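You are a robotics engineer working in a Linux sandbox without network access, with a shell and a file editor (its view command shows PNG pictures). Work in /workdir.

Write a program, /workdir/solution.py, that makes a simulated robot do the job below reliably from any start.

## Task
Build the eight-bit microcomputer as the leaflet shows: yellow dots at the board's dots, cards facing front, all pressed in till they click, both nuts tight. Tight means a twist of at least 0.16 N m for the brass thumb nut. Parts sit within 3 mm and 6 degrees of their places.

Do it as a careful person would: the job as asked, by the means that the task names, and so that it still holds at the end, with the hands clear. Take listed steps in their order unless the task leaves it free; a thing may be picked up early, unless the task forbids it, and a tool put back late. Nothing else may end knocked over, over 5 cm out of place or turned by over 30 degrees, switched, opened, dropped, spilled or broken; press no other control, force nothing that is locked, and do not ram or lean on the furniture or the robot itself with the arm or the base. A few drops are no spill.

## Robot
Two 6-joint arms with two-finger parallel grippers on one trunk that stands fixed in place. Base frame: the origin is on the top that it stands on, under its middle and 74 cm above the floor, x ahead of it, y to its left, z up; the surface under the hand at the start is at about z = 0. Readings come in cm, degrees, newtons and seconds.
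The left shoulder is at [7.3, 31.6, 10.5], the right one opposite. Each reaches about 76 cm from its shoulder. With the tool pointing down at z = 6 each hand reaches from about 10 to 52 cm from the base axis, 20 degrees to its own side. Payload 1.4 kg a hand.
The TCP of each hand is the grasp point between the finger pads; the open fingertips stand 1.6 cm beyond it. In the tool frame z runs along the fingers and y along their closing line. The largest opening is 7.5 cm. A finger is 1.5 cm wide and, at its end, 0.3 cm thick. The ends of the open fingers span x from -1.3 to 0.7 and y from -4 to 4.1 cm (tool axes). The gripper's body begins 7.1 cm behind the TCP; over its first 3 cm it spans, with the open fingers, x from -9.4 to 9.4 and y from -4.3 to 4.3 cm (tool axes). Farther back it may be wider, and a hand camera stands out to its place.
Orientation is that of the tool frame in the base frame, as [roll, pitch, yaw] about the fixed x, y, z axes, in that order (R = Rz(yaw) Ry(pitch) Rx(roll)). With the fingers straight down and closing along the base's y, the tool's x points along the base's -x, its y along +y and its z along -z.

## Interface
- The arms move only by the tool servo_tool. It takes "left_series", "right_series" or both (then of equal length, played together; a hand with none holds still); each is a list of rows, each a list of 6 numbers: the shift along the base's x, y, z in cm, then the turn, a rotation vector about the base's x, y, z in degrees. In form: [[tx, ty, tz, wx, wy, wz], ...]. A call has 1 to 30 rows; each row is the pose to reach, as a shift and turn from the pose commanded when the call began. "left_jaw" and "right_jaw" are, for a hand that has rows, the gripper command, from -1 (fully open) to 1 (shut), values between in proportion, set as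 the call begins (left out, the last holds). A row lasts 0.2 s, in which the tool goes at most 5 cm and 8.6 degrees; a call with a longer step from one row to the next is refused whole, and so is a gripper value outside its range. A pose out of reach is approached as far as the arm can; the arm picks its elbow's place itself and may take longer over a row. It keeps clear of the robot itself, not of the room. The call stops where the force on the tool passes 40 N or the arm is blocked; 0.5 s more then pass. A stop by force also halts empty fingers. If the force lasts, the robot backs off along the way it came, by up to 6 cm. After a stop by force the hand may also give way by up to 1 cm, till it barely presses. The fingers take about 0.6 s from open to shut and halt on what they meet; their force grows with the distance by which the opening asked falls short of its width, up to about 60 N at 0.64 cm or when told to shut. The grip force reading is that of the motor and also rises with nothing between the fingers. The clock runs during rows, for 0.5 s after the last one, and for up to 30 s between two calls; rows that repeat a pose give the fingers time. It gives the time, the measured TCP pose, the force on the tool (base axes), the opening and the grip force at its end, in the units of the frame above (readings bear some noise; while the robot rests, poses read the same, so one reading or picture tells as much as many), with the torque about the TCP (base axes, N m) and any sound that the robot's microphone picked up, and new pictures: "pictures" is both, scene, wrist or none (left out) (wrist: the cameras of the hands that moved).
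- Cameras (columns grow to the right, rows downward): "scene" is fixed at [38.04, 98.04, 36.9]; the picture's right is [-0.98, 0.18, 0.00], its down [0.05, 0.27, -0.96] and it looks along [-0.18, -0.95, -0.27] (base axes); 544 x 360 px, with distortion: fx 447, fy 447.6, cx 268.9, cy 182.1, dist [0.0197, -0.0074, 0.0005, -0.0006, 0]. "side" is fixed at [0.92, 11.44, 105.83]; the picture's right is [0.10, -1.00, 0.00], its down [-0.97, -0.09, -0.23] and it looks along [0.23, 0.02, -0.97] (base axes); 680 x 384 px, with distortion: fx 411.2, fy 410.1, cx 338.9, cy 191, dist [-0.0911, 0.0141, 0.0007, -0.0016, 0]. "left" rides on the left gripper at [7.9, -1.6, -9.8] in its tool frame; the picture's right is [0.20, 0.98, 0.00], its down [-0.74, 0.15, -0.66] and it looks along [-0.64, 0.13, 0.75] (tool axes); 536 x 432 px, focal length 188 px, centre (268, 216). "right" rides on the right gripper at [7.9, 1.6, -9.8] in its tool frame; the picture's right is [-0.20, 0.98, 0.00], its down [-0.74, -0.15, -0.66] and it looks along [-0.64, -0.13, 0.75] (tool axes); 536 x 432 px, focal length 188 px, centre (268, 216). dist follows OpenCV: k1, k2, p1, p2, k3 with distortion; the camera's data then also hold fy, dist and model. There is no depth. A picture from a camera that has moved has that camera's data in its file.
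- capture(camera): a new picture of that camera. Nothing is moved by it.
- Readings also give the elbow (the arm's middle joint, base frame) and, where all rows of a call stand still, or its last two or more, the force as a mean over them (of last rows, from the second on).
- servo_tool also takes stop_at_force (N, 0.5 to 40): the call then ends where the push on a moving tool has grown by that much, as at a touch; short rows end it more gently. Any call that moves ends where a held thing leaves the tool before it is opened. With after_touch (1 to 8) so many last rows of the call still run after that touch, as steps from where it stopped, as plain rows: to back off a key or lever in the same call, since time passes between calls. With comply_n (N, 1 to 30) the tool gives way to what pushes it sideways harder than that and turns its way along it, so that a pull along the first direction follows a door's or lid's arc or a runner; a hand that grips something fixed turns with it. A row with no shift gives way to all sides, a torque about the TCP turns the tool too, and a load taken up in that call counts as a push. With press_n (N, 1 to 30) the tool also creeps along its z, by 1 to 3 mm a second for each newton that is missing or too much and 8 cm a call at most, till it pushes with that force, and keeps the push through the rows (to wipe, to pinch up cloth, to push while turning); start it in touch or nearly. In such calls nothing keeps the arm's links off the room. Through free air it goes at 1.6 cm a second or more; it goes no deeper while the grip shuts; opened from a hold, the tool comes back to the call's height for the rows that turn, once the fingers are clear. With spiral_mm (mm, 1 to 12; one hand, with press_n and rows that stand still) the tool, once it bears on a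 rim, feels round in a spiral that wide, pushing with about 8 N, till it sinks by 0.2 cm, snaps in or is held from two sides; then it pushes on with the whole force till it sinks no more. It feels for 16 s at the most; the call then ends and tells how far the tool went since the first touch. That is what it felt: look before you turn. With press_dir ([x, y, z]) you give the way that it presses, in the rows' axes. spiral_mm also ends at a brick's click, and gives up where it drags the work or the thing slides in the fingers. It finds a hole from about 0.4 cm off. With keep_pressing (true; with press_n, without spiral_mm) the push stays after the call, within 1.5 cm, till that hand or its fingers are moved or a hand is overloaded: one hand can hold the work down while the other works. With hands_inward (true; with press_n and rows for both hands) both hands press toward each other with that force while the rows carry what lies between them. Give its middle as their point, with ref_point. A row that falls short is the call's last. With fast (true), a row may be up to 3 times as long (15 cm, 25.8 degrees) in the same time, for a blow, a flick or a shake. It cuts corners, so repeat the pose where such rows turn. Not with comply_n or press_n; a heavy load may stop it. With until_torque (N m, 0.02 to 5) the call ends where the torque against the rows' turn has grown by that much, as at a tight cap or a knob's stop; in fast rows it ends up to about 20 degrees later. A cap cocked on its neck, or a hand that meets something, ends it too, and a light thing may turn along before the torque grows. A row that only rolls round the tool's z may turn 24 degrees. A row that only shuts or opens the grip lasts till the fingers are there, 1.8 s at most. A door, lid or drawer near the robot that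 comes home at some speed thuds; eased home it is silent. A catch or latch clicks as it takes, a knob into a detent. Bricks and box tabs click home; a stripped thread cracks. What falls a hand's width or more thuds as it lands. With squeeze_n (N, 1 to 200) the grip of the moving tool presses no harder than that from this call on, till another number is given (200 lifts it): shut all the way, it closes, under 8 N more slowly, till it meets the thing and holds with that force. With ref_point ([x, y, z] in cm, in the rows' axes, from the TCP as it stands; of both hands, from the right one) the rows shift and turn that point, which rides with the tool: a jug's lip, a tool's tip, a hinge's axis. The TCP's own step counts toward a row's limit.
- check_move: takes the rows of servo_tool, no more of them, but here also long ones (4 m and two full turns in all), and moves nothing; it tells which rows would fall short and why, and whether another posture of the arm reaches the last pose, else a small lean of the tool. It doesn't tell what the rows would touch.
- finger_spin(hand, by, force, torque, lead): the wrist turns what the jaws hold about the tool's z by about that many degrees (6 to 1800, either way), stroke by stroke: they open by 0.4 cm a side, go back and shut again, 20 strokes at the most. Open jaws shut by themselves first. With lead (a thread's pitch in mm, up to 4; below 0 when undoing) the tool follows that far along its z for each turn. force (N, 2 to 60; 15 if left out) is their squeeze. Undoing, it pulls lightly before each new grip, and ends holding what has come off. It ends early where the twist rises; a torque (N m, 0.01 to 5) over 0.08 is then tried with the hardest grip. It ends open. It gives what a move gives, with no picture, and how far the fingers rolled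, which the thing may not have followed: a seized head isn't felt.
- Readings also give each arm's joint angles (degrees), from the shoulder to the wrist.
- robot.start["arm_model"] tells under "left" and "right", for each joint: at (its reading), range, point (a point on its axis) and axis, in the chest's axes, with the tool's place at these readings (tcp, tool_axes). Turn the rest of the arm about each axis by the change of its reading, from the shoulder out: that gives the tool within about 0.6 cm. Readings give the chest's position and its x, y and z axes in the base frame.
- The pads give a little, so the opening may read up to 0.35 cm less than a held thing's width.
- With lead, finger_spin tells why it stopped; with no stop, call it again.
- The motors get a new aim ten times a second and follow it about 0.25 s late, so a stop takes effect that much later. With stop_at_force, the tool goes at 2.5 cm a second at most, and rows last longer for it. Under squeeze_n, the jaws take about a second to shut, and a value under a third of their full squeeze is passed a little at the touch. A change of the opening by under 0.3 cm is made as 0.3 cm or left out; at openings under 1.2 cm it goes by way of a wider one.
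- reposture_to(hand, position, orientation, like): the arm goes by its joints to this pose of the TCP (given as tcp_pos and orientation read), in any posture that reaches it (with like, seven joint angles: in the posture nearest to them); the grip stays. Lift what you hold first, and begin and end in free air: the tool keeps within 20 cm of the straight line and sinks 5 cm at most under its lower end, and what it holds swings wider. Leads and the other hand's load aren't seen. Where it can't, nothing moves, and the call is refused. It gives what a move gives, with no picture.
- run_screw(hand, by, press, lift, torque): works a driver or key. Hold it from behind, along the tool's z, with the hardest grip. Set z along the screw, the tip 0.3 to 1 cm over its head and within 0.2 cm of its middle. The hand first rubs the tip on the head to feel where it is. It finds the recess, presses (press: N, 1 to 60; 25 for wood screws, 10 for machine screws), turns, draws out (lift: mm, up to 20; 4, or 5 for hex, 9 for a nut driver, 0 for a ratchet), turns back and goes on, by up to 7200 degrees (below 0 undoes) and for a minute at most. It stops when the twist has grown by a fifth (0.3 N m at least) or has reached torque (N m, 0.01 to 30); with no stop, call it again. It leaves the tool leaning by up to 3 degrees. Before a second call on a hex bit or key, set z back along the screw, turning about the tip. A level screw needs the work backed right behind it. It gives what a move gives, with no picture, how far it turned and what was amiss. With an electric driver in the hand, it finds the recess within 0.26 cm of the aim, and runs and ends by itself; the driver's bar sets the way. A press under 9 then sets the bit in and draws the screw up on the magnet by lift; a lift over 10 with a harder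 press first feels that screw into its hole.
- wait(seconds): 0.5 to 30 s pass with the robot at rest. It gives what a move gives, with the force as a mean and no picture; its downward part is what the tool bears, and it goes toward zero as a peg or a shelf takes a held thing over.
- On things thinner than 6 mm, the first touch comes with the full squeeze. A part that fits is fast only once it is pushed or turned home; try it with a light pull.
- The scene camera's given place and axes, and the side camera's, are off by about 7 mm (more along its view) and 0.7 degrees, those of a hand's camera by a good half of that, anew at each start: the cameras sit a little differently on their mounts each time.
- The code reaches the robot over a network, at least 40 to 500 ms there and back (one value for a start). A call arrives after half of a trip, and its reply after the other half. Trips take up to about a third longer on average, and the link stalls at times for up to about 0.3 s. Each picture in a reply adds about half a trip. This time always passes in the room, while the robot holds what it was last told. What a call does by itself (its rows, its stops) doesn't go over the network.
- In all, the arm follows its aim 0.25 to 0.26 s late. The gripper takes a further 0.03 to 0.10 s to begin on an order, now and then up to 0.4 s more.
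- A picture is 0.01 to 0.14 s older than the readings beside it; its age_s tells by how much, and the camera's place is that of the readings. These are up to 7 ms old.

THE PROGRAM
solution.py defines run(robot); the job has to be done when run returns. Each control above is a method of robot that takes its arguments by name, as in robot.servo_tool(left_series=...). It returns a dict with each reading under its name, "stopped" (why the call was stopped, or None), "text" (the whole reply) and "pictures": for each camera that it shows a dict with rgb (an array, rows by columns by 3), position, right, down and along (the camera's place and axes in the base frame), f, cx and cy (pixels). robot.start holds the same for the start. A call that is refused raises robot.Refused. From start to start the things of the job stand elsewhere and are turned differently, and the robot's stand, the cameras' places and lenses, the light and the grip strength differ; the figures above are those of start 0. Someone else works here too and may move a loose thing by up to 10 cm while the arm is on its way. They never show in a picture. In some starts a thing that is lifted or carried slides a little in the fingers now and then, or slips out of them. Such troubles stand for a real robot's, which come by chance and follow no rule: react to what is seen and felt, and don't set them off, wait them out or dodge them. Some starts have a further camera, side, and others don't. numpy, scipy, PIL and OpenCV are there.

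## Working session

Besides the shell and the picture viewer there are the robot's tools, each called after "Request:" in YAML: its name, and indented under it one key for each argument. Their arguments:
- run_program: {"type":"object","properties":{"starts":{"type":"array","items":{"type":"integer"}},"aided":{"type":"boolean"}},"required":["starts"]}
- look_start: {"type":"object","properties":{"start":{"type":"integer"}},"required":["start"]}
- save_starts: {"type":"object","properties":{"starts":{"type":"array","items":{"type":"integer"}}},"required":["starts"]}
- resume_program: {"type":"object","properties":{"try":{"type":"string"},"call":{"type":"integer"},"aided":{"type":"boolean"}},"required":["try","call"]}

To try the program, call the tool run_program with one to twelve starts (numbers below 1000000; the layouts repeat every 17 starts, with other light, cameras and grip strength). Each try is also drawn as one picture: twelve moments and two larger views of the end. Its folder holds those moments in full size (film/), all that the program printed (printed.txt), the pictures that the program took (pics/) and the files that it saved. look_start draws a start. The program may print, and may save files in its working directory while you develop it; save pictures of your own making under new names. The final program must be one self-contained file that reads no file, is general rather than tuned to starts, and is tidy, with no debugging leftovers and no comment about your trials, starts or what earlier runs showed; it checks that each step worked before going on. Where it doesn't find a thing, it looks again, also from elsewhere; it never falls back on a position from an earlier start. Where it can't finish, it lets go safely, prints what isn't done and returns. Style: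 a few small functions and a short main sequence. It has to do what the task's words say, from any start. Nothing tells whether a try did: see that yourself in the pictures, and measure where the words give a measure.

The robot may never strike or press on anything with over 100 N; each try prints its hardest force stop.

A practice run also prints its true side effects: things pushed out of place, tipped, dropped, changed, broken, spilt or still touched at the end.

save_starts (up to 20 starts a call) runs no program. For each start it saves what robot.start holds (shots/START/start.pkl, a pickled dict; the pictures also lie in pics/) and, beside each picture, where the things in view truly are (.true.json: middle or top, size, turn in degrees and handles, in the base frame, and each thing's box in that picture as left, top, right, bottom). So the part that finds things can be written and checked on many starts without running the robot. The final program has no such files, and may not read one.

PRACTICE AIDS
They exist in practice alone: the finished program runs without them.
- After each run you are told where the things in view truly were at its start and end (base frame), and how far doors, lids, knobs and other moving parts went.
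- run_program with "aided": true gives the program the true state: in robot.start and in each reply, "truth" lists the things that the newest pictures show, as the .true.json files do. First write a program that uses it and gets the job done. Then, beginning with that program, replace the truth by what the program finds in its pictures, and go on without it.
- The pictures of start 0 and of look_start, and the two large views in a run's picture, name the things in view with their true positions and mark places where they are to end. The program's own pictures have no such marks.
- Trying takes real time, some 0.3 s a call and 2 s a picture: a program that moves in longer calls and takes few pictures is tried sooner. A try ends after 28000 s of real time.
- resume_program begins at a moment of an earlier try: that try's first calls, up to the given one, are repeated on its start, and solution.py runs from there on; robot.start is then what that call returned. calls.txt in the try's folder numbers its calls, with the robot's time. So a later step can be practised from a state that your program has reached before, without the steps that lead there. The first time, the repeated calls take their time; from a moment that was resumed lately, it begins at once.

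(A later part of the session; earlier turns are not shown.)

Request:
run_program:
  starts: [68,70,71,73,74,75,80,82,84]
  aided: true

```text
start 68: the program ran to its end; ended at 3397 s after 1454 calls; force stops 0; side effects: none; picture: runs/028_start68/film.png
truly, at the start (base frame, cm): green main board middle [38.1, 14.7, 4.9], turned -89.0 degrees; hold-down bar middle [38.1, 32.6, 0.5], turned -96.0 degrees; white processor chip middle [29.2, -10.0, 0.8], turned -89.0 degrees; black memory chip middle [19.8, -17.1, 0.8], turned -89.0 degrees; black memory chip middle [24.4, -9.8, 0.8], turned -89.0 degrees; grey window chip middle [14.8, -10.0, 0.8], turned -89.0 degrees; purple timer chip middle [24.6, -17.0, 0.8], turned -89.0 degrees; silver clock module middle [29.4, -17.4, 0.9], turned -89.0 degrees; blue relay middle [15.0, -17.2, 1.3], turned -89.0 degrees; red circuit card middle [30.4, 45.1, 3.9], turned -75.0 degrees; yellow circuit card middle [22.3, 42.9, 3.9], turned -75.0 degrees; blue circuit card middle [38.5, 47.3, 3.9], turned -75.0 degrees; white circuit card middle [34.5, 46.2, 3.9], turned -75.0 degrees; black circuit card middle [26.4, 44.0, 3.9], turned -75.0 degrees; brass thumb nut middle [34.2, -16.5, 1.1], turned -89.0 degrees; brass thumb nut middle [34.0, -9.3, 1.1], turned -89.0 degrees
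truly, at the end (base frame, cm): green main board middle [38.1, 14.7, 4.9], turned -89.0 degrees; hold-down bar middle [38.0, 20.9, 8.5], turned -88.0 degrees; white processor chip middle [44.4, 9.0, 1.9], turned -89.0 degrees; black memory chip middle [40.4, 11.7, 1.9], turned -89.0 degrees; black memory chip middle [40.5, 5.9, 1.9], turned -89.0 degrees; grey window chip middle [36.4, 11.6, 1.9], turned -88.0 degrees; purple timer chip middle [36.5, 5.8, 1.9], turned -89.0 degrees; silver clock module middle [32.2, 11.5, 1.9], turned -89.0 degrees; blue relay middle [32.3, 5.7, 2.4], turned -88.0 degrees; red circuit card middle [43.1, 21.0, 4.9], turned -89.0 degrees; yellow circuit card middle [40.5, 20.9, 4.9], turned -88.0 degrees; blue circuit card middle [37.9, 20.8, 4.9], turned -89.0 degrees; white circuit card middle [35.3, 20.8, 4.9], turned -89.0 degrees; black circuit card middle [32.7, 20.7, 4.9], turned -88.0 degrees; brass thumb nut middle [34.2, -16.5, 1.1], turned -89.0 degrees; brass thumb nut middle [34.0, -9.3, 1.1], turned -89.0 degrees
Stopped: the bar is not to be seen. Not fitted: bar, back nut, front nut.

start 70: the program ran to its end; ended at 655 s after 312 calls; force stops 0; side effects: none; picture: runs/028_start70/film.png
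truly, at the start (base frame, cm): green main board middle [34.6, 16.1, 4.9], turned -90.0 degrees; hold-down bar middle [16.8, 19.6, 0.5], turned -174.0 degrees; white processor chip middle [33.1, -9.3, 0.8], turned -93.0 degrees; black memory chip middle [23.2, -15.7, 0.8], turned -93.0 degrees; black memory chip middle [28.3, -8.7, 0.8], turned -93.0 degrees; grey window chip middle [18.7, -8.3, 0.8], turned -93.0 degrees; purple timer chip middle [28.0, -15.9, 0.8], turned -93.0 degrees; silver clock module middle [32.8, -16.7, 0.9], turned -93.0 degrees; blue relay middle [18.4, -15.5, 1.3], turned -93.0 degrees; red circuit card middle [32.6, 40.0, 3.9], turned -86.0 degrees; yellow circuit card middle [24.2, 39.4, 3.9], turned -86.0 degrees; blue circuit card middle [40.9, 40.7, 3.9], turned -86.0 degrees; white circuit card middle [36.7, 40.3, 3.9], turned -86.0 degrees; black circuit card middle [28.4, 39.7, 3.9], turned -86.0 degrees; brass thumb nut middle [37.6, -16.1, 1.1], turned -93.0 degrees; brass thumb nut middle [37.9, -8.9, 1.1], turned -93.0 degrees
truly, at the end (base frame, cm): green main board middle [34.9, 16.6, 4.9], turned -89.0 degrees; hold-down bar middle [16.8, 19.6, 0.5], turned -174.0 degrees; white processor chip middle [41.2, 11.0, 1.9], turned -89.0 degrees; black memory chip middle [37.2, 13.7, 1.9], turned -88.0 degrees; black memory chip middle [28.3, -8.7, 0.8], turned -93.0 degrees; grey window chip middle [18.7, -8.3, 0.8], turned -93.0 degrees; purple timer chip middle [28.0, -15.9, 0.8], turned -93.0 degrees; silver clock module middle [32.8, -16.7, 0.9], turned -93.0 degrees; blue relay middle [18.4, -15.5, 1.3], turned -93.0 degrees; red circuit card middle [32.6, 40.0, 3.9], turned -86.0 degrees; yellow circuit card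 middle [24.2, 39.4, 3.9], turned -86.0 degrees; blue circuit card middle [40.9, 40.7, 3.9], turned -86.0 degrees; white circuit card middle [36.7, 40.3, 3.9], turned -86.0 degrees; black circuit card middle [28.4, 39.7, 3.9], turned -86.0 degrees; brass thumb nut middle [37.6, -16.1, 1.1], turned -93.0 degrees; brass thumb nut middle [37.9, -8.9, 1.1], turned -93.0 degrees
Stopped: the left arm was stopped in row 5 (left hand): the held thing left the tool; the commanded pose is now the measured one. Not fitted: first memory chip, second memory chip, window chip, timer, clock, relay, red card, yellow card, blue card, white card, black card, bar, back nut, front nut.

start 71: the program ran to its end; ended at 1770 s after 835 calls; force stops 0; side effects: none; picture: runs/028_start71/film.png
truly, at the start (base frame, cm): green main board middle [35.2, 3.7, 4.9], turned -10.0 degrees; hold-down bar middle [28.9, 24.8, 0.5], turned -94.0 degrees; white processor chip middle [40.5, -17.7, 0.8], turned -95.0 degrees; black memory chip middle [30.3, -23.6, 0.8], turned -95.0 degrees; black memory chip middle [35.7, -16.8, 0.8], turned -95.0 degrees; grey window chip middle [26.2, -16.0, 0.8], turned -95.0 degrees; purple timer chip middle [35.1, -24.0, 0.8], turned -95.0 degrees; silver clock module middle [39.8, -25.0, 0.9], turned -95.0 degrees; blue relay middle [25.5, -23.2, 1.3], turned -95.0 degrees; red circuit card middle [27.0, 36.4, 3.9], turned -82.0 degrees; yellow circuit card middle [18.7, 35.2, 3.9], turned -82.0 degrees; blue circuit card middle [35.3, 37.5, 3.9], turned -82.0 degrees; white circuit card middle [31.2, 36.9, 3.9], turned -82.0 degrees; black circuit card middle [22.8, 35.8, 3.9], turned -82.0 degrees; brass thumb nut middle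 [44.7, -24.7, 1.1], turned -95.0 degrees; brass thumb nut middle [45.3, -17.5, 1.1], turned -95.0 degrees
truly, at the end (base frame, cm): green main board middle [35.2, 3.7, 4.9], turned -10.0 degrees; hold-down bar middle [28.9, 24.8, 0.5], turned -94.0 degrees; white processor chip middle [15.1, -19.1, 0.4], turned 53.0 degrees; black memory chip middle [30.3, -23.6, 0.8], turned -95.0 degrees; black memory chip middle [35.7, -16.8, 0.8], turned -95.0 degrees; grey window chip middle [26.2, -16.0, 0.8], turned -95.0 degrees; purple timer chip middle [35.1, -24.0, 0.8], turned -95.0 degrees; silver clock module middle [39.8, -25.0, 0.9], turned -95.0 degrees; blue relay middle [25.5, -23.2, 1.3], turned -95.0 degrees; red circuit card middle [27.0, 36.4, 3.9], turned -82.0 degrees; yellow circuit card middle [18.7, 35.2, 3.9], turned -82.0 degrees; blue circuit card middle [35.3, 37.5, 3.9], turned -82.0 degrees; white circuit card middle [31.2, 36.9, 3.9], turned -82.0 degrees; black circuit card middle [22.8, 35.8, 3.9], turned -82.0 degrees; brass thumb nut middle [44.7, -24.7, 1.1], turned -95.0 degrees; brass thumb nut middle [45.3, -17.5, 1.1], turned -95.0 degrees
Stopped: the processor does not enter. Not fitted: processor, first memory chip, second memory chip, window chip, timer, clock, relay, red card, yellow card, blue card, white card, black card, bar, back nut, front nut.
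The hands are not parked: it found no way there; nothing moved.

start 73: the program ran to its end; ended at 2696 s after 1259 calls; force stops 0; side effects: none; picture: runs/028_start73/film.png
truly, at the start (base frame, cm): green main board middle [23.0, 14.2, 4.9], turned -88.0 degrees; hold-down bar middle [29.8, 30.4, 0.5], turned -88.0 degrees; white processor chip middle [34.0, -7.5, 0.8], turned -90.0 degrees; black memory chip middle [24.5, -14.4, 0.8], turned -90.0 degrees; black memory chip middle [29.2, -7.2, 0.8], turned -90.0 degrees; grey window chip middle [19.6, -7.2, 0.8], turned -90.0 degrees; purple timer chip middle [29.3, -14.4, 0.8], turned -90.0 degrees; silver clock module middle [34.1, -14.9, 0.9], turned -90.0 degrees; blue relay middle [19.7, -14.4, 1.3], turned -90.0 degrees; red circuit card middle [28.0, 43.1, 3.9], turned -108.0 degrees; yellow circuit card middle [20.0, 45.8, 3.9], turned -108.0 degrees; blue circuit card middle [36.0, 40.5, 3.9], turned -108.0 degrees; white circuit card middle [32.0, 41.8, 3.9], turned -108.0 degrees; black circuit card middle [24.0, 44.4, 3.9], turned -108.0 degrees; brass thumb nut middle [38.9, -14.1, 1.1], turned -90.0 degrees; brass thumb nut middle [38.8, -6.9, 1.1], turned -90.0 degrees
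truly, at the end (base frame, cm): green main board middle [23.1, 14.2, 4.9], turned -88.0 degrees; hold-down bar middle [23.0, 20.5, 8.5], turned -88.0 degrees; white processor chip middle [29.5, 8.6, 1.9], turned -88.0 degrees; black memory chip middle [25.4, 11.3, 1.9], turned -88.0 degrees; black memory chip middle [25.6, 5.5, 1.9], turned -88.0 degrees; grey window chip middle [21.4, 11.2, 1.9], turned -88.0 degrees; purple timer chip middle [21.6, 5.4, 1.9], turned -88.0 degrees; silver clock module middle [17.2, 11.0, 1.9], turned -88.0 degrees; blue relay middle [17.4, 5.2, 2.4], turned -88.0 degrees; red circuit card middle [28.1, 20.6, 4.9], turned -88.0 degrees; yellow circuit card middle [25.5, 20.5, 4.9], turned -88.0 degrees; blue circuit card middle [22.9, 20.4, 4.9], turned -88.0 degrees; white circuit card middle [20.3, 20.3, 4.9], turned -88.0 degrees; black circuit card middle [17.7, 20.3, 5.0], turned -88.0 degrees; brass thumb nut middle [31.1, 20.7, 9.7], turned 132.0 degrees; brass thumb nut middle [38.9, -6.9, 1.1], turned -90.0 degrees
Stopped: the back nut is not to be seen. Not fitted: back nut, front nut.

start 74: the program ran to its end; ended at 2724 s after 1269 calls; force stops 0; side effects: none; picture: runs/028_start74/film.png
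truly, at the start (base frame, cm): green main board middle [25.3, 15.7, 4.9], turned 180.0 degrees; hold-down bar middle [28.9, 53.0, 0.5], turned -81.0 degrees; white processor chip middle [32.7, -6.7, 0.8], turned -77.0 degrees; black memory chip middle [24.9, -15.5, 0.8], turned -77.0 degrees; black memory chip middle [27.9, -7.4, 0.8], turned -77.0 degrees; grey window chip middle [18.6, -9.5, 0.8], turned -77.0 degrees; purple timer chip middle [29.5, -14.4, 0.8], turned -77.0 degrees; silver clock module middle [34.3, -13.9, 0.9], turned -77.0 degrees; blue relay middle [20.2, -16.5, 1.3], turned -77.0 degrees; red circuit card middle [35.3, 39.0, 3.9], turned -110.0 degrees; yellow circuit card middle [27.4, 41.9, 3.9], turned -110.0 degrees; blue circuit card middle [43.2, 36.1, 3.9], turned -110.0 degrees; white circuit card middle [39.3, 37.5, 3.9], turned -110.0 degrees; black circuit card middle [31.4, 40.4, 3.9], turned -110.0 degrees; brass thumb nut middle [38.9, -12.1, 1.1], turned -77.0 degrees; brass thumb nut middle [37.3, -5.1, 1.1], turned -77.0 degrees
truly, at the end (base frame, cm): green main board middle [25.3, 15.7, 4.9], turned 180.0 degrees; hold-down bar middle [28.9, 53.0, 0.5], turned -81.0 degrees; white processor chip middle [19.5, 9.5, 1.9], turned -180.0 degrees; black memory chip middle [16.5, 13.5, 1.9], turned -180.0 degrees; black memory chip middle [22.3, 13.5, 1.9], turned -179.0 degrees; grey window chip middle [22.3, 17.5, 1.9], turned -180.0 degrees; purple timer chip middle [16.5, 17.5, 1.9], turned 179.0 degrees; silver clock module middle [22.3, 21.7, 1.9], turned 180.0 degrees; blue relay middle [16.5, 21.7, 2.4], turned 180.0 degrees; red circuit card middle [35.3, 39.0, 3.9], turned -110.0 degrees; yellow circuit card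 middle [27.4, 41.9, 3.9], turned -110.0 degrees; blue circuit card middle [43.2, 36.1, 3.9], turned -110.0 degrees; white circuit card middle [31.5, 10.9, 4.9], turned 180.0 degrees; black circuit card middle [31.4, 40.4, 3.9], turned -110.0 degrees; brass thumb nut middle [39.5, -12.1, 1.1], turned -77.0 degrees; brass thumb nut middle [37.9, -5.0, 1.1], turned -77.0 degrees
Stopped: the red card can't be taken up again. Not fitted: red card, yellow card, blue card, white card, black card, bar, back nut, front nut.

start 75: the program ran to its end; ended at 796 s after 342 calls; force stops 0; side effects: none; picture: runs/028_start75/film.png
truly, at the start (base frame, cm): green main board middle [31.0, 21.5, 4.9], turned 14.0 degrees; hold-down bar middle [38.1, 38.9, 0.5], turned -76.0 degrees; white processor chip middle [29.0, -0.2, 0.8], turned -89.0 degrees; black memory chip middle [19.6, -7.3, 0.8], turned -89.0 degrees; black memory chip middle [24.2, 0.0, 0.8], turned -89.0 degrees; grey window chip middle [14.6, -0.2, 0.8], turned -89.0 degrees; purple timer chip middle [24.4, -7.1, 0.8], turned -89.0 degrees; silver clock module middle [29.2, -7.6, 0.9], turned -89.0 degrees; blue relay middle [14.8, -7.4, 1.3], turned -89.0 degrees; red circuit card middle [19.8, 54.3, 3.9], turned -78.0 degrees; yellow circuit card middle [11.6, 52.6, 3.9], turned -78.0 degrees; blue circuit card middle [28.1, 56.0, 3.9], turned -78.0 degrees; white circuit card middle [24.0, 55.2, 3.9], turned -78.0 degrees; black circuit card middle [15.7, 53.4, 3.9], turned -78.0 degrees; brass thumb nut middle [33.9, -6.7, 1.1], turned -89.0 degrees; brass thumb nut middle [33.8, 0.5, 1.1], turned -89.0 degrees
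truly, at the end (base frame, cm): green main board middle [29.8, 22.5, 4.9], turned 18.0 degrees; hold-down bar middle [38.1, 38.9, 0.5], turned -76.0 degrees; white processor chip middle [33.5, 30.2, 1.9], turned 18.0 degrees; black memory chip middle [32.1, 25.5, 1.9], turned 17.0 degrees; black memory chip middle [24.2, 0.0, 0.8], turned -88.0 degrees; grey window chip middle [14.6, -0.2, 0.8], turned -88.0 degrees; purple timer chip middle [24.4, -7.1, 0.8], turned -89.0 degrees; blue relay middle [14.8, -7.4, 1.3], turned -89.0 degrees; red circuit card middle [19.8, 54.3, 3.9], turned -78.0 degrees; yellow circuit card middle [11.6, 52.6, 3.9], turned -78.0 degrees; blue circuit card middle [28.1, 56.0, 3.9], turned -78.0 degrees; white circuit card middle [24.0, 55.2, 3.9], turned -78.0 degrees; black circuit card middle [15.7, 53.4, 3.9], turned -78.0 degrees; brass thumb nut middle [33.9, -6.7, 1.1], turned -89.0 degrees; brass thumb nut middle [33.8, 0.5, 1.1], turned -89.0 degrees; slotted card holder middle [19.9, 54.3, 0.8], turned -78.0 degrees
Stopped: the left arm was stopped in row 5 (left hand): the held thing left the tool; the commanded pose is now the measured one. Not fitted: first memory chip, second memory chip, window chip, timer, clock, relay, red card, yellow card, blue card, white card, black card, bar, back nut, front nut.

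start 80: the program ran to its end; ended at 1422 s after 637 calls; force stops 0; side effects: none; picture: runs/028_start80/film.png
truly, at the start (base frame, cm): green main board middle [37.3, -5.2, 4.9], turned -79.0 degrees; hold-down bar middle [15.6, 21.1, 0.5], turned -177.0 degrees; white processor chip middle [33.8, -30.8, 0.8], turned -93.0 degrees; black memory chip middle [23.9, -37.1, 0.8], turned -93.0 degrees; black memory chip middle [29.0, -30.2, 0.8], turned -93.0 degrees; grey window chip middle [19.4, -29.7, 0.8], turned -93.0 degrees; purple timer chip middle [28.7, -37.3, 0.8], turned -93.0 degrees; silver clock module middle [33.4, -38.2, 0.9], turned -93.0 degrees; blue relay middle [19.1, -36.9, 1.3], turned -93.0 degrees; red circuit card middle [41.9, 25.0, 3.9], turned -75.0 degrees; yellow circuit card middle [33.8, 22.8, 3.9], turned -75.0 degrees; blue circuit card middle [50.0, 27.1, 3.9], turned -75.0 degrees; white circuit card middle [45.9, 26.0, 3.9], turned -75.0 degrees; black circuit card middle [37.8, 23.9, 3.9], turned -75.0 degrees; brass thumb nut middle [38.3, -37.6, 1.1], turned -93.0 degrees; brass thumb nut middle [38.6, -30.4, 1.1], turned -93.0 degrees
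truly, at the end (base frame, cm): green main board middle [37.8, -5.6, 4.9], turned -76.0 degrees; hold-down bar middle [15.6, 21.1, 0.5], turned -177.0 degrees; white processor chip middle [45.2, -9.7, 1.9], turned -77.0 degrees; black memory chip middle [40.7, -7.9, 1.9], turned -76.0 degrees; black memory chip middle [42.1, -13.6, 1.9], turned -76.0 degrees; grey window chip middle [36.8, -8.9, 1.9], turned -76.0 degrees; purple timer chip middle [38.2, -14.5, 1.9], turned -76.0 degrees; silver clock module middle [33.4, -38.2, 0.9], turned -93.0 degrees; blue relay middle [19.1, -36.9, 1.3], turned -93.0 degrees; red circuit card middle [41.9, 25.0, 3.9], turned -75.0 degrees; yellow circuit card middle [33.8, 22.8, 3.9], turned -75.0 degrees; blue circuit card middle [50.0, 27.1, 3.9], turned -75.0 degrees; white circuit card middle [45.9, 26.0, 3.9], turned -75.0 degrees; black circuit card middle [37.8, 23.9, 3.9], turned -75.0 degrees; brass thumb nut middle [38.2, -37.6, 1.1], turned -93.0 degrees; brass thumb nut middle [38.6, -30.4, 1.1], turned -93.0 degrees
Stopped: the right arm was stopped in row 6 (right hand): the held thing left the tool; the commanded pose is now the measured one. Not fitted: timer, clock, relay, red card, yellow card, blue card, white card, black card, bar, back nut, front nut.

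start 82: the program ran to its end; ended at 3734 s after 1728 calls; force stops 0; side effects: none; picture: runs/028_start82/film.png
truly, at the start (base frame, cm): green main board middle [34.0, 1.2, 4.9], turned 101.0 degrees; hold-down bar middle [8.8, 12.2, 0.5], turned -19.0 degrees; white processor chip middle [36.2, -23.5, 0.8], turned -93.0 degrees; black memory chip middle [26.2, -29.7, 0.8], turned -93.0 degrees; black memory chip middle [31.4, -22.8, 0.8], turned -93.0 degrees; grey window chip middle [21.8, -22.3, 0.8], turned -93.0 degrees; purple timer chip middle [31.0, -30.0, 0.8], turned -93.0 degrees; silver clock module middle [35.8, -30.9, 0.9], turned -93.0 degrees; blue relay middle [21.4, -29.5, 1.3], turned -93.0 degrees; red circuit card middle [28.7, 27.8, 3.9], turned -117.0 degrees; yellow circuit card middle [21.2, 31.6, 3.9], turned -117.0 degrees; blue circuit card middle [36.2, 24.0, 3.9], turned -117.0 degrees; white circuit card middle [32.5, 25.9, 3.9], turned -117.0 degrees; black circuit card middle [25.0, 29.7, 3.9], turned -117.0 degrees; brass thumb nut middle [40.6, -30.3, 1.1], turned -93.0 degrees; brass thumb nut middle [41.0, -23.1, 1.1], turned -93.0 degrees
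truly, at the end (base frame, cm): green main board middle [34.0, 1.2, 4.9], turned 101.0 degrees; hold-down bar middle [35.1, -4.8, 8.5], turned -79.0 degrees; white processor chip middle [26.8, 5.8, 1.9], turned 101.0 degrees; black memory chip middle [30.2, 9.5, 1.9], turned 101.0 degrees; black memory chip middle [31.2, 3.8, 1.9], turned 101.0 degrees; grey window chip middle [35.2, 4.5, 1.9], turned 101.0 degrees; purple timer chip middle [34.1, 10.2, 1.9], turned 100.0 degrees; silver clock module middle [39.3, 5.3, 1.9], turned 101.0 degrees; blue relay middle [38.2, 11.0, 2.4], turned 101.0 degrees; red circuit card middle [30.0, -5.8, 4.9], turned 101.0 degrees; yellow circuit card middle [32.6, -5.3, 4.9], turned 101.0 degrees; blue circuit card middle [35.1, -4.9, 4.9], turned 101.0 degrees; white circuit card middle [37.7, -4.4, 4.9], turned 101.0 degrees; black circuit card middle [40.2, -3.9, 4.9], turned 100.0 degrees; brass thumb nut middle [40.6, -30.3, 1.1], turned -93.0 degrees; brass thumb nut middle [41.0, -23.1, 1.1], turned -93.0 degrees
Stopped: the bar is not to be seen. Not fitted: bar, back nut, front nut.

start 84: the program ran to its end; ended at 3121 s after 1479 calls; force stops 0; side effects: none; picture: runs/028_start84/film.png
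truly, at the start (base frame, cm): green main board middle [23.1, -5.9, 4.9], turned -8.0 degrees; hold-down bar middle [32.0, 14.0, 0.5], turned 92.0 degrees; white processor chip middle [30.8, -25.7, 0.8], turned -83.0 degrees; black memory chip middle [22.1, -33.6, 0.8], turned -83.0 degrees; black memory chip middle [26.0, -25.8, 0.8], turned -83.0 degrees; grey window chip middle [16.5, -27.0, 0.8], turned -83.0 degrees; purple timer chip middle [26.8, -33.0, 0.8], turned -83.0 degrees; silver clock module middle [31.7, -33.0, 0.9], turned -83.0 degrees; blue relay middle [17.3, -34.1, 1.3], turned -83.0 degrees; red circuit card middle [35.0, 26.1, 3.9], turned -94.0 degrees; yellow circuit card middle [26.6, 26.7, 3.9], turned -94.0 degrees; blue circuit card middle [43.4, 25.5, 3.9], turned -94.0 degrees; white circuit card middle [39.2, 25.8, 3.9], turned -94.0 degrees; black circuit card middle [30.8, 26.4, 3.9], turned -94.0 degrees; brass thumb nut middle [36.4, -31.6, 1.1], turned -83.0 degrees; brass thumb nut middle [35.5, -24.5, 1.1], turned -83.0 degrees
truly, at the end (base frame, cm): green main board middle [23.1, -5.9, 4.9], turned -8.0 degrees; hold-down bar middle [17.0, -5.0, 8.5], turned -8.0 degrees; white processor chip middle [29.7, -0.6, 1.9], turned -9.0 degrees; black memory chip middle [26.4, -4.1, 1.9], turned -8.0 degrees; black memory chip middle [32.1, -4.9, 1.9], turned -8.0 degrees; grey window chip middle [25.8, -8.1, 1.9], turned -8.0 degrees; purple timer chip middle [31.6, -8.9, 1.9], turned -8.0 degrees; silver clock module middle [25.2, -12.2, 1.9], turned -8.0 degrees; blue relay middle [31.0, -13.1, 2.4], turned -7.0 degrees; red circuit card middle [17.7, 0.1, 4.9], turned -8.0 degrees; yellow circuit card middle [17.4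, -2.5, 4.9], turned -8.0 degrees; blue circuit card middle [17.0, -5.0, 4.9], turned -8.0 degrees; white circuit card middle [16.6, -7.6, 4.9], turned -8.0 degrees; black circuit card middle [16.3, -10.2, 4.9], turned -8.0 degrees; brass thumb nut middle [36.3, -31.7, 1.1], turned -83.0 degrees; brass thumb nut middle [35.4, -24.6, 1.1], turned -83.0 degrees
Stopped: the bar is not to be seen. Not fitted: bar, back nut, front nut.
```

```bash
cd /workdir && ls && wc -l src/*.py prog.py dev.py
```

```text
__pycache__
an1.py
an2.py
ba0.py
ba1.py
ba2.py
ba3.py
ba_in.pkl
ba_out.pkl
ba_out2.pkl
build.sh
data.py
dev.py
dev_ctx4.py
edit.py
ev.py
fing.py
hv.py
kin.py
kreg.py
layouts.pkl
lib.py
log.txt
mont.py
ortho.py
pics
plantest.py
prog.py
prog_028.py
prog_broken.py
prog_ctx3.py
rack.py
rack_ba.pkl
reach.py
runs
shots
solution.py
src
start0
sweep.pkl
t1.py
t10.py
t2.py
t3.py
t4.py
t5.py
t6.py
t7.py
t8.py
t9.py
tr.py
tray.py
tray_ba.pkl
trk.py
v
xp.py
    91 src/a_geo.py
   172 src/b_vision.py
   140 src/c_kit.py
   213 src/d_arm.py
   173 src/e_bench.py
   205 src/f_survey.py
   186 src/g_skills.py
   249 src/h_fitting.py
  1429 prog.py
   149 dev.py
  3007 total
resume: call number = prefix calls + own calls (see calls.txt; _n is one more than own calls). Board moved 6.5cm was NOT flagged as side effect. After force stop cmd = measured pose.
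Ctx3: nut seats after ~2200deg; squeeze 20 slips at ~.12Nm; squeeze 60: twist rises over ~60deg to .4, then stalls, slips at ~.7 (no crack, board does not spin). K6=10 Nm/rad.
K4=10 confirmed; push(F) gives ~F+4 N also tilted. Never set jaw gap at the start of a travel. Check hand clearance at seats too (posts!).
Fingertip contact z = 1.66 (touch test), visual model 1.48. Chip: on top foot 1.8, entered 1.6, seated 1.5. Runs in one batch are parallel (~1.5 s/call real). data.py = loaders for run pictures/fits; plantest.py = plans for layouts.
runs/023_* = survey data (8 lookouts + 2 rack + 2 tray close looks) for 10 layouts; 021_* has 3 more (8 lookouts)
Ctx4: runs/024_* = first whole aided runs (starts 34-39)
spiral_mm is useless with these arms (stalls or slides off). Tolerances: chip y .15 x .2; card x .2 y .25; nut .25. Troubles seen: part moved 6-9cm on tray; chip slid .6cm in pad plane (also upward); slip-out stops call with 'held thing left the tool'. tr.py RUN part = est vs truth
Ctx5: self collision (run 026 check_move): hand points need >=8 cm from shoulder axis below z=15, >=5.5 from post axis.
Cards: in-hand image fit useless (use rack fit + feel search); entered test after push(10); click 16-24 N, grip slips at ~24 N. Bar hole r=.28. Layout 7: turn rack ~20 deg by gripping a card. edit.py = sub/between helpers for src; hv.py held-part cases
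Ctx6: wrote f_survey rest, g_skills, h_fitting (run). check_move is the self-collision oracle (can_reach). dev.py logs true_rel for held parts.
```

```bash
cd /workdir && cat src/h_fitting.py
```

```text
# ---------------------------------------------------------------- fitting

# Where a part is tried in turn, in units of its play: along the way it may slide in the pads, and along their closing line.
FEELING = [(0, 0), (0, 0), (1, 0), (-1, 0), (0, 1), (0, -1), (2, 0), (-2, 0), (1, 1), (-1, -1), (1, -1), (-1, 1), (3, 0), (-3, 0)]


def look_at_board(bench, arm, reach=0):
    arm.snap()
    if not bench.see_stand(arm, bench.board, reach) and not bench.see_stand(arm, bench.board, 3):
        raise Setback("the board is not where it was")
    if arm.held:
        bench.see_held(arm)


def offset_from(bench, part, T):
    """Where a part is from a pose on the board."""
    return (inv(bench.board.pose) @ part.pose)[:3, 3] - T[:3, 3]


def land(bench, arm, T, height, within, sink):
    """Steers the held part to that height over a pose on the board and lets it down lightly, by sink beyond the pose."""
    part = arm.held
    arm.go(bench.board.pose @ up(height + 0.7) @ T @ inv(part.local), 1)
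    look_at_board(bench, arm)
    for _ in range(4):
        arm.settle(bench.board.pose @ up(height) @ T @ inv(part.local), part.local[:3, 3], within / 2)
        look_at_board(bench, arm)
        if norm(offset_from(bench, part, T)[:2]) < within:
            break
    arm.lower(offset_from(bench, part, T)[2] + sink + 0.35)
    arm.push(part.nudge, part.local[:3, 3])
    look_at_board(bench, arm)
    return offset_from(bench, part, T)


def lift(arm, height):
    arm.push(0)
    arm.go(up(height) @ arm.pose, 1)


def gauge(bench, arm, mouth):
    """Sets the held part on solid ground beside its seat, which tells how high it sits in the fingers."""
    part = arm.held
    rest = pose(np.multiply(part.rest, [1, -np.sign(mouth[1, 3]), 1])) @ mouth
    arm.go(bench.board.pose @ up(1.3 - part.rest[2]) @ rest @ inv(part.local), 1)
    error = land(bench, arm, rest, 0.6, 0.2, 0.3)[2]
    if abs(error) > 0.85:
        raise Setback("the %s sits badly in the fingers" % part.name)
    correct_height(arm, part, -error)
    lift(arm, 1 - part.rest[2])


def insert(bench, arm, part):
    """Steers the held part over its seat and feels about till it has entered; gives the seat."""
    seat = part.seat @ easiest(bench, arm, part, bench.board.pose @ part.seat, part.depth + 1.5)
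    mouth, gauged = up(part.depth) @ seat, None
    hover(bench, arm, bench.board.pose @ mouth @ inv(part.local), 2.5)
    look_at_board(bench, arm, 3)
    for _ in range(8):
        if gauged is None:
            gauge(bench, arm, mouth)
            gauged = part.local
        aside = (mouth @ part.pads())[:3, :2] @ FEELING[part.landings % len(FEELING)] * part.play
        part.landings += 1
        miss = land(bench, arm, pose(aside) @ mouth, 0.3, 0.09, part.entry)
        if norm((part.local - gauged)[:3, 3]) > 0.2:
            gauged = None
        elif miss[2] < -0.5 * part.entry and norm(miss[:2]) < 0.45:
            return seat
        lift(arm, 0.8 - min(miss[2], 0))
    raise Setback("the %s does not enter" % part.name)


def press_home(arm, point, most):
    """Presses harder and harder till it clicks."""
    clicks = arm.clicks
    for force in range(10, most + 1, 3):
        try:
            arm.push(force, point)
        except Setback:
            if arm.clicks <= clicks:
                raise
        if arm.clicks > clicks:
            break
    arm.push(0)
    return arm.clicks > clicks


def press_top(bench, arm, part):
    """Presses on the middle of a part that stands in its seat, with the lower corners of the fingertips."""
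    corner = min(([x, 0, FINGERTIP[2]] for x in (-0.56, 0.71)), key=lambda point: apply(arm.pose, point)[2])
    arm.jaws(np.clip(part.width / 2 - 0.4, 0, 1.2))
    for _ in range(3):
        look_at_board(bench, arm)
        above = apply(bench.board.pose @ part.seat, [0, 0, part.top + part.depth + 0.2])
        T = pose(above - apply(arm.pose, corner)) @ arm.pose
        if norm(T[:3, 3] - arm.pose[:3, 3]) < 0.15:
            break
        arm.settle(T, corner, 0.08)
    arm.lower(part.entry + 0.7)
    clicked = press_home(arm, corner, 28)
    arm.go(up(1.5) @ arm.pose, 1)
    if not clicked:
        raise Setback("the %s did not click" % part.name)


def strokes(bench, part):
    """The arm, and the tool poses in the board's frame, for the longest clockwise stroke on a nut."""
    options = []
    for arm in bench.arms:
        for tilt in range(-35, 36, 5):
            tools = np.array([part.seat @ hold(0.5, -yaw, tilt) for yaw in range(0, 720, 6)])
            free = room(joints_for(arm.side, bench.board.pose @ up(0.5) @ tools) - arm.errors[:6]) > 5
            for run in np.split(np.arange(len(free)), np.flatnonzero(~free)):
                if len(run) > 6:
                    options.append((min(len(run), 38) * 0.9 ** (abs(tilt) / 5), arm, tools[run[1:38]]))
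    for _, arm, tools in sorted(options, key=lambda option: -option[0]):
        if all(fits(bench, arm, part, bench.board.pose, T) for T in tools[::4]):
            return arm, tools
    raise Setback("no arm can turn the %s" % part.name)


def tighten(bench, part):
    """Runs a nut down stroke by stroke, till the wrist feels well over the twist that is asked."""
    arm, tools = strokes(bench, part)
    hover(bench, arm, bench.board.pose @ tools[0], 2)
    arm.jaws(3.6)
    look_at_board(bench, arm, 3)
    for _ in range(4000 // (6 * len(tools)) + 3):
        arm.settle(bench.board.pose @ tools[0], FINGERTIP, 0.1)
        look_at_board(bench, arm)
        path = [arm.solve(bench.board.pose @ T) for T in tools]
        arm.follow(path[:1])
        arm.jaws(0, 50)
        if abs(arm.gap - part.width) > 0.3:
            raise Setback("the %s is not on its stud" % part.name)
        arm.follow(path[1:], until_torque=0.25)
        reached = np.argmin(norm(np.array(path) - arm.read, axis=1))
        while reached < len(path) - 1 and arm.twist < TIGHT:
            reached += 1
            arm.follow([path[reached]])
        tight = arm.twist >= TIGHT
        arm.push(0)
        arm.jaws(3.6)
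        if tight:
            arm.go(up(1.8) @ arm.pose, 1)
            return arm
        arm.follow(path[reached::-1])
    raise Setback("the %s does not get tight" % part.name)


def inspect(bench, arm, part):
    """Makes sure by a picture that a part lies in its seat."""
    seat = part.local
    look_at(bench, arm, part)
    if norm((part.local - seat)[:3, 3]) > 0.45:
        raise Setback("the %s is not in its seat" % part.name)
    part.local = seat


def fit(bench, part):
    if part.host not in bench.arms:
        fetch(bench, part)
    arm = part.host
    seat = insert(bench, arm, part)
    if part.kind == "bar":
        arm.lower(offset_from(bench, part, seat)[2] + 0.4)
        arm.push(part.nudge, part.local[:3, 3])
        if offset_from(bench, part, seat)[2] > 0.35:
            raise Setback("the bar does not go down")
    clicked = part.kind in ("chip", "card") and press_home(arm, part.local[:3, 3], 13 if part.kind == "chip" else 22)
    let_go(arm, bench.board)
    part.local = seat
    if part.kind in ("chip", "card") and not clicked:
        press_top(bench, arm, part)
    if part.kind == "nut":
        arm = tighten(bench, part)
    if part.kind in ("bar", "nut"):
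        inspect(bench, arm, part)
    part.done = True


# ---------------------------------------------------------------- the job

def back_off(bench, arm):
    """Frees a hand and lifts it; a part that has slipped from its fingers lies somewhere below."""
    if arm.held and arm.gap < arm.held.width - 0.4:
        arm.held.put(arm.held.pose)
        arm.held = None
    if not arm.held and arm.gap < 6:
        arm.jaws(arm.gap + 1.2)
    if arm.lowest() < 14:
        arm.follow(bench.rise(arm, arm.read, arm.lowest() + 3.5), 1)
    arm.resync()


def recover(bench, part):
    """After a setback, finds out again where things are, and has the part ready for a new try."""
    for arm in bench.arms:
        back_off(bench, arm)
    if part.host in bench.arms:
        find(bench, bench.board)
        host, local = part.source
        if part.kind != "card" and host is not bench.board:
            set_down(bench, part.host, host.pose @ local if host else local, host)
    elif part.kind == "bar":
        find(bench, part)
    elif part.host is bench.rack:
        find(bench, bench.rack)
    elif part.kind != "card":
        nearby = part.pose[:3, 3] * [1, 1, 0] + [[0, 0, 0], *grid([-6, 6], [-6, 6], [0])]
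        find_loose(bench, [part], [*nearby, *apply(bench.tray.pose, OVER_TRAY[:2])])
    else:
        raise Setback("the %s can't be taken up again" % part.name)


def persist(bench, part):
    """Fits a part, with a few new tries where something goes wrong."""
    for attempt in range(7):
        try:
            if attempt:
                recover(bench, part)
            return fit(bench, part)
        except Setback as setback:
            last = setback
    raise last


def withdraw(bench):
    """Puts down what is still held and takes both hands clear."""
    for arm in bench.arms:
        back_off(bench, arm)
        if arm.held:
            set_down(bench, arm, min(free_spots(bench, arm.held), key=lambda T: arm.strain(T @ inv(arm.held.local), 2.5)))
    bench.make_way()


def run(robot):
    bench = Bench(robot)
    try:
        survey(bench)
        for part in bench.parts:
            persist(bench, part)
    except (Setback, robot.Refused) as setback:
        print("Stopped: %s. Not fitted: %s." % (setback, ", ".join(part.name for part in bench.parts if not part.done)))
    try:
        withdraw(bench)
    except (Setback, robot.Refused) as setback:
        print("The hands are not parked: %s." % setback)
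```

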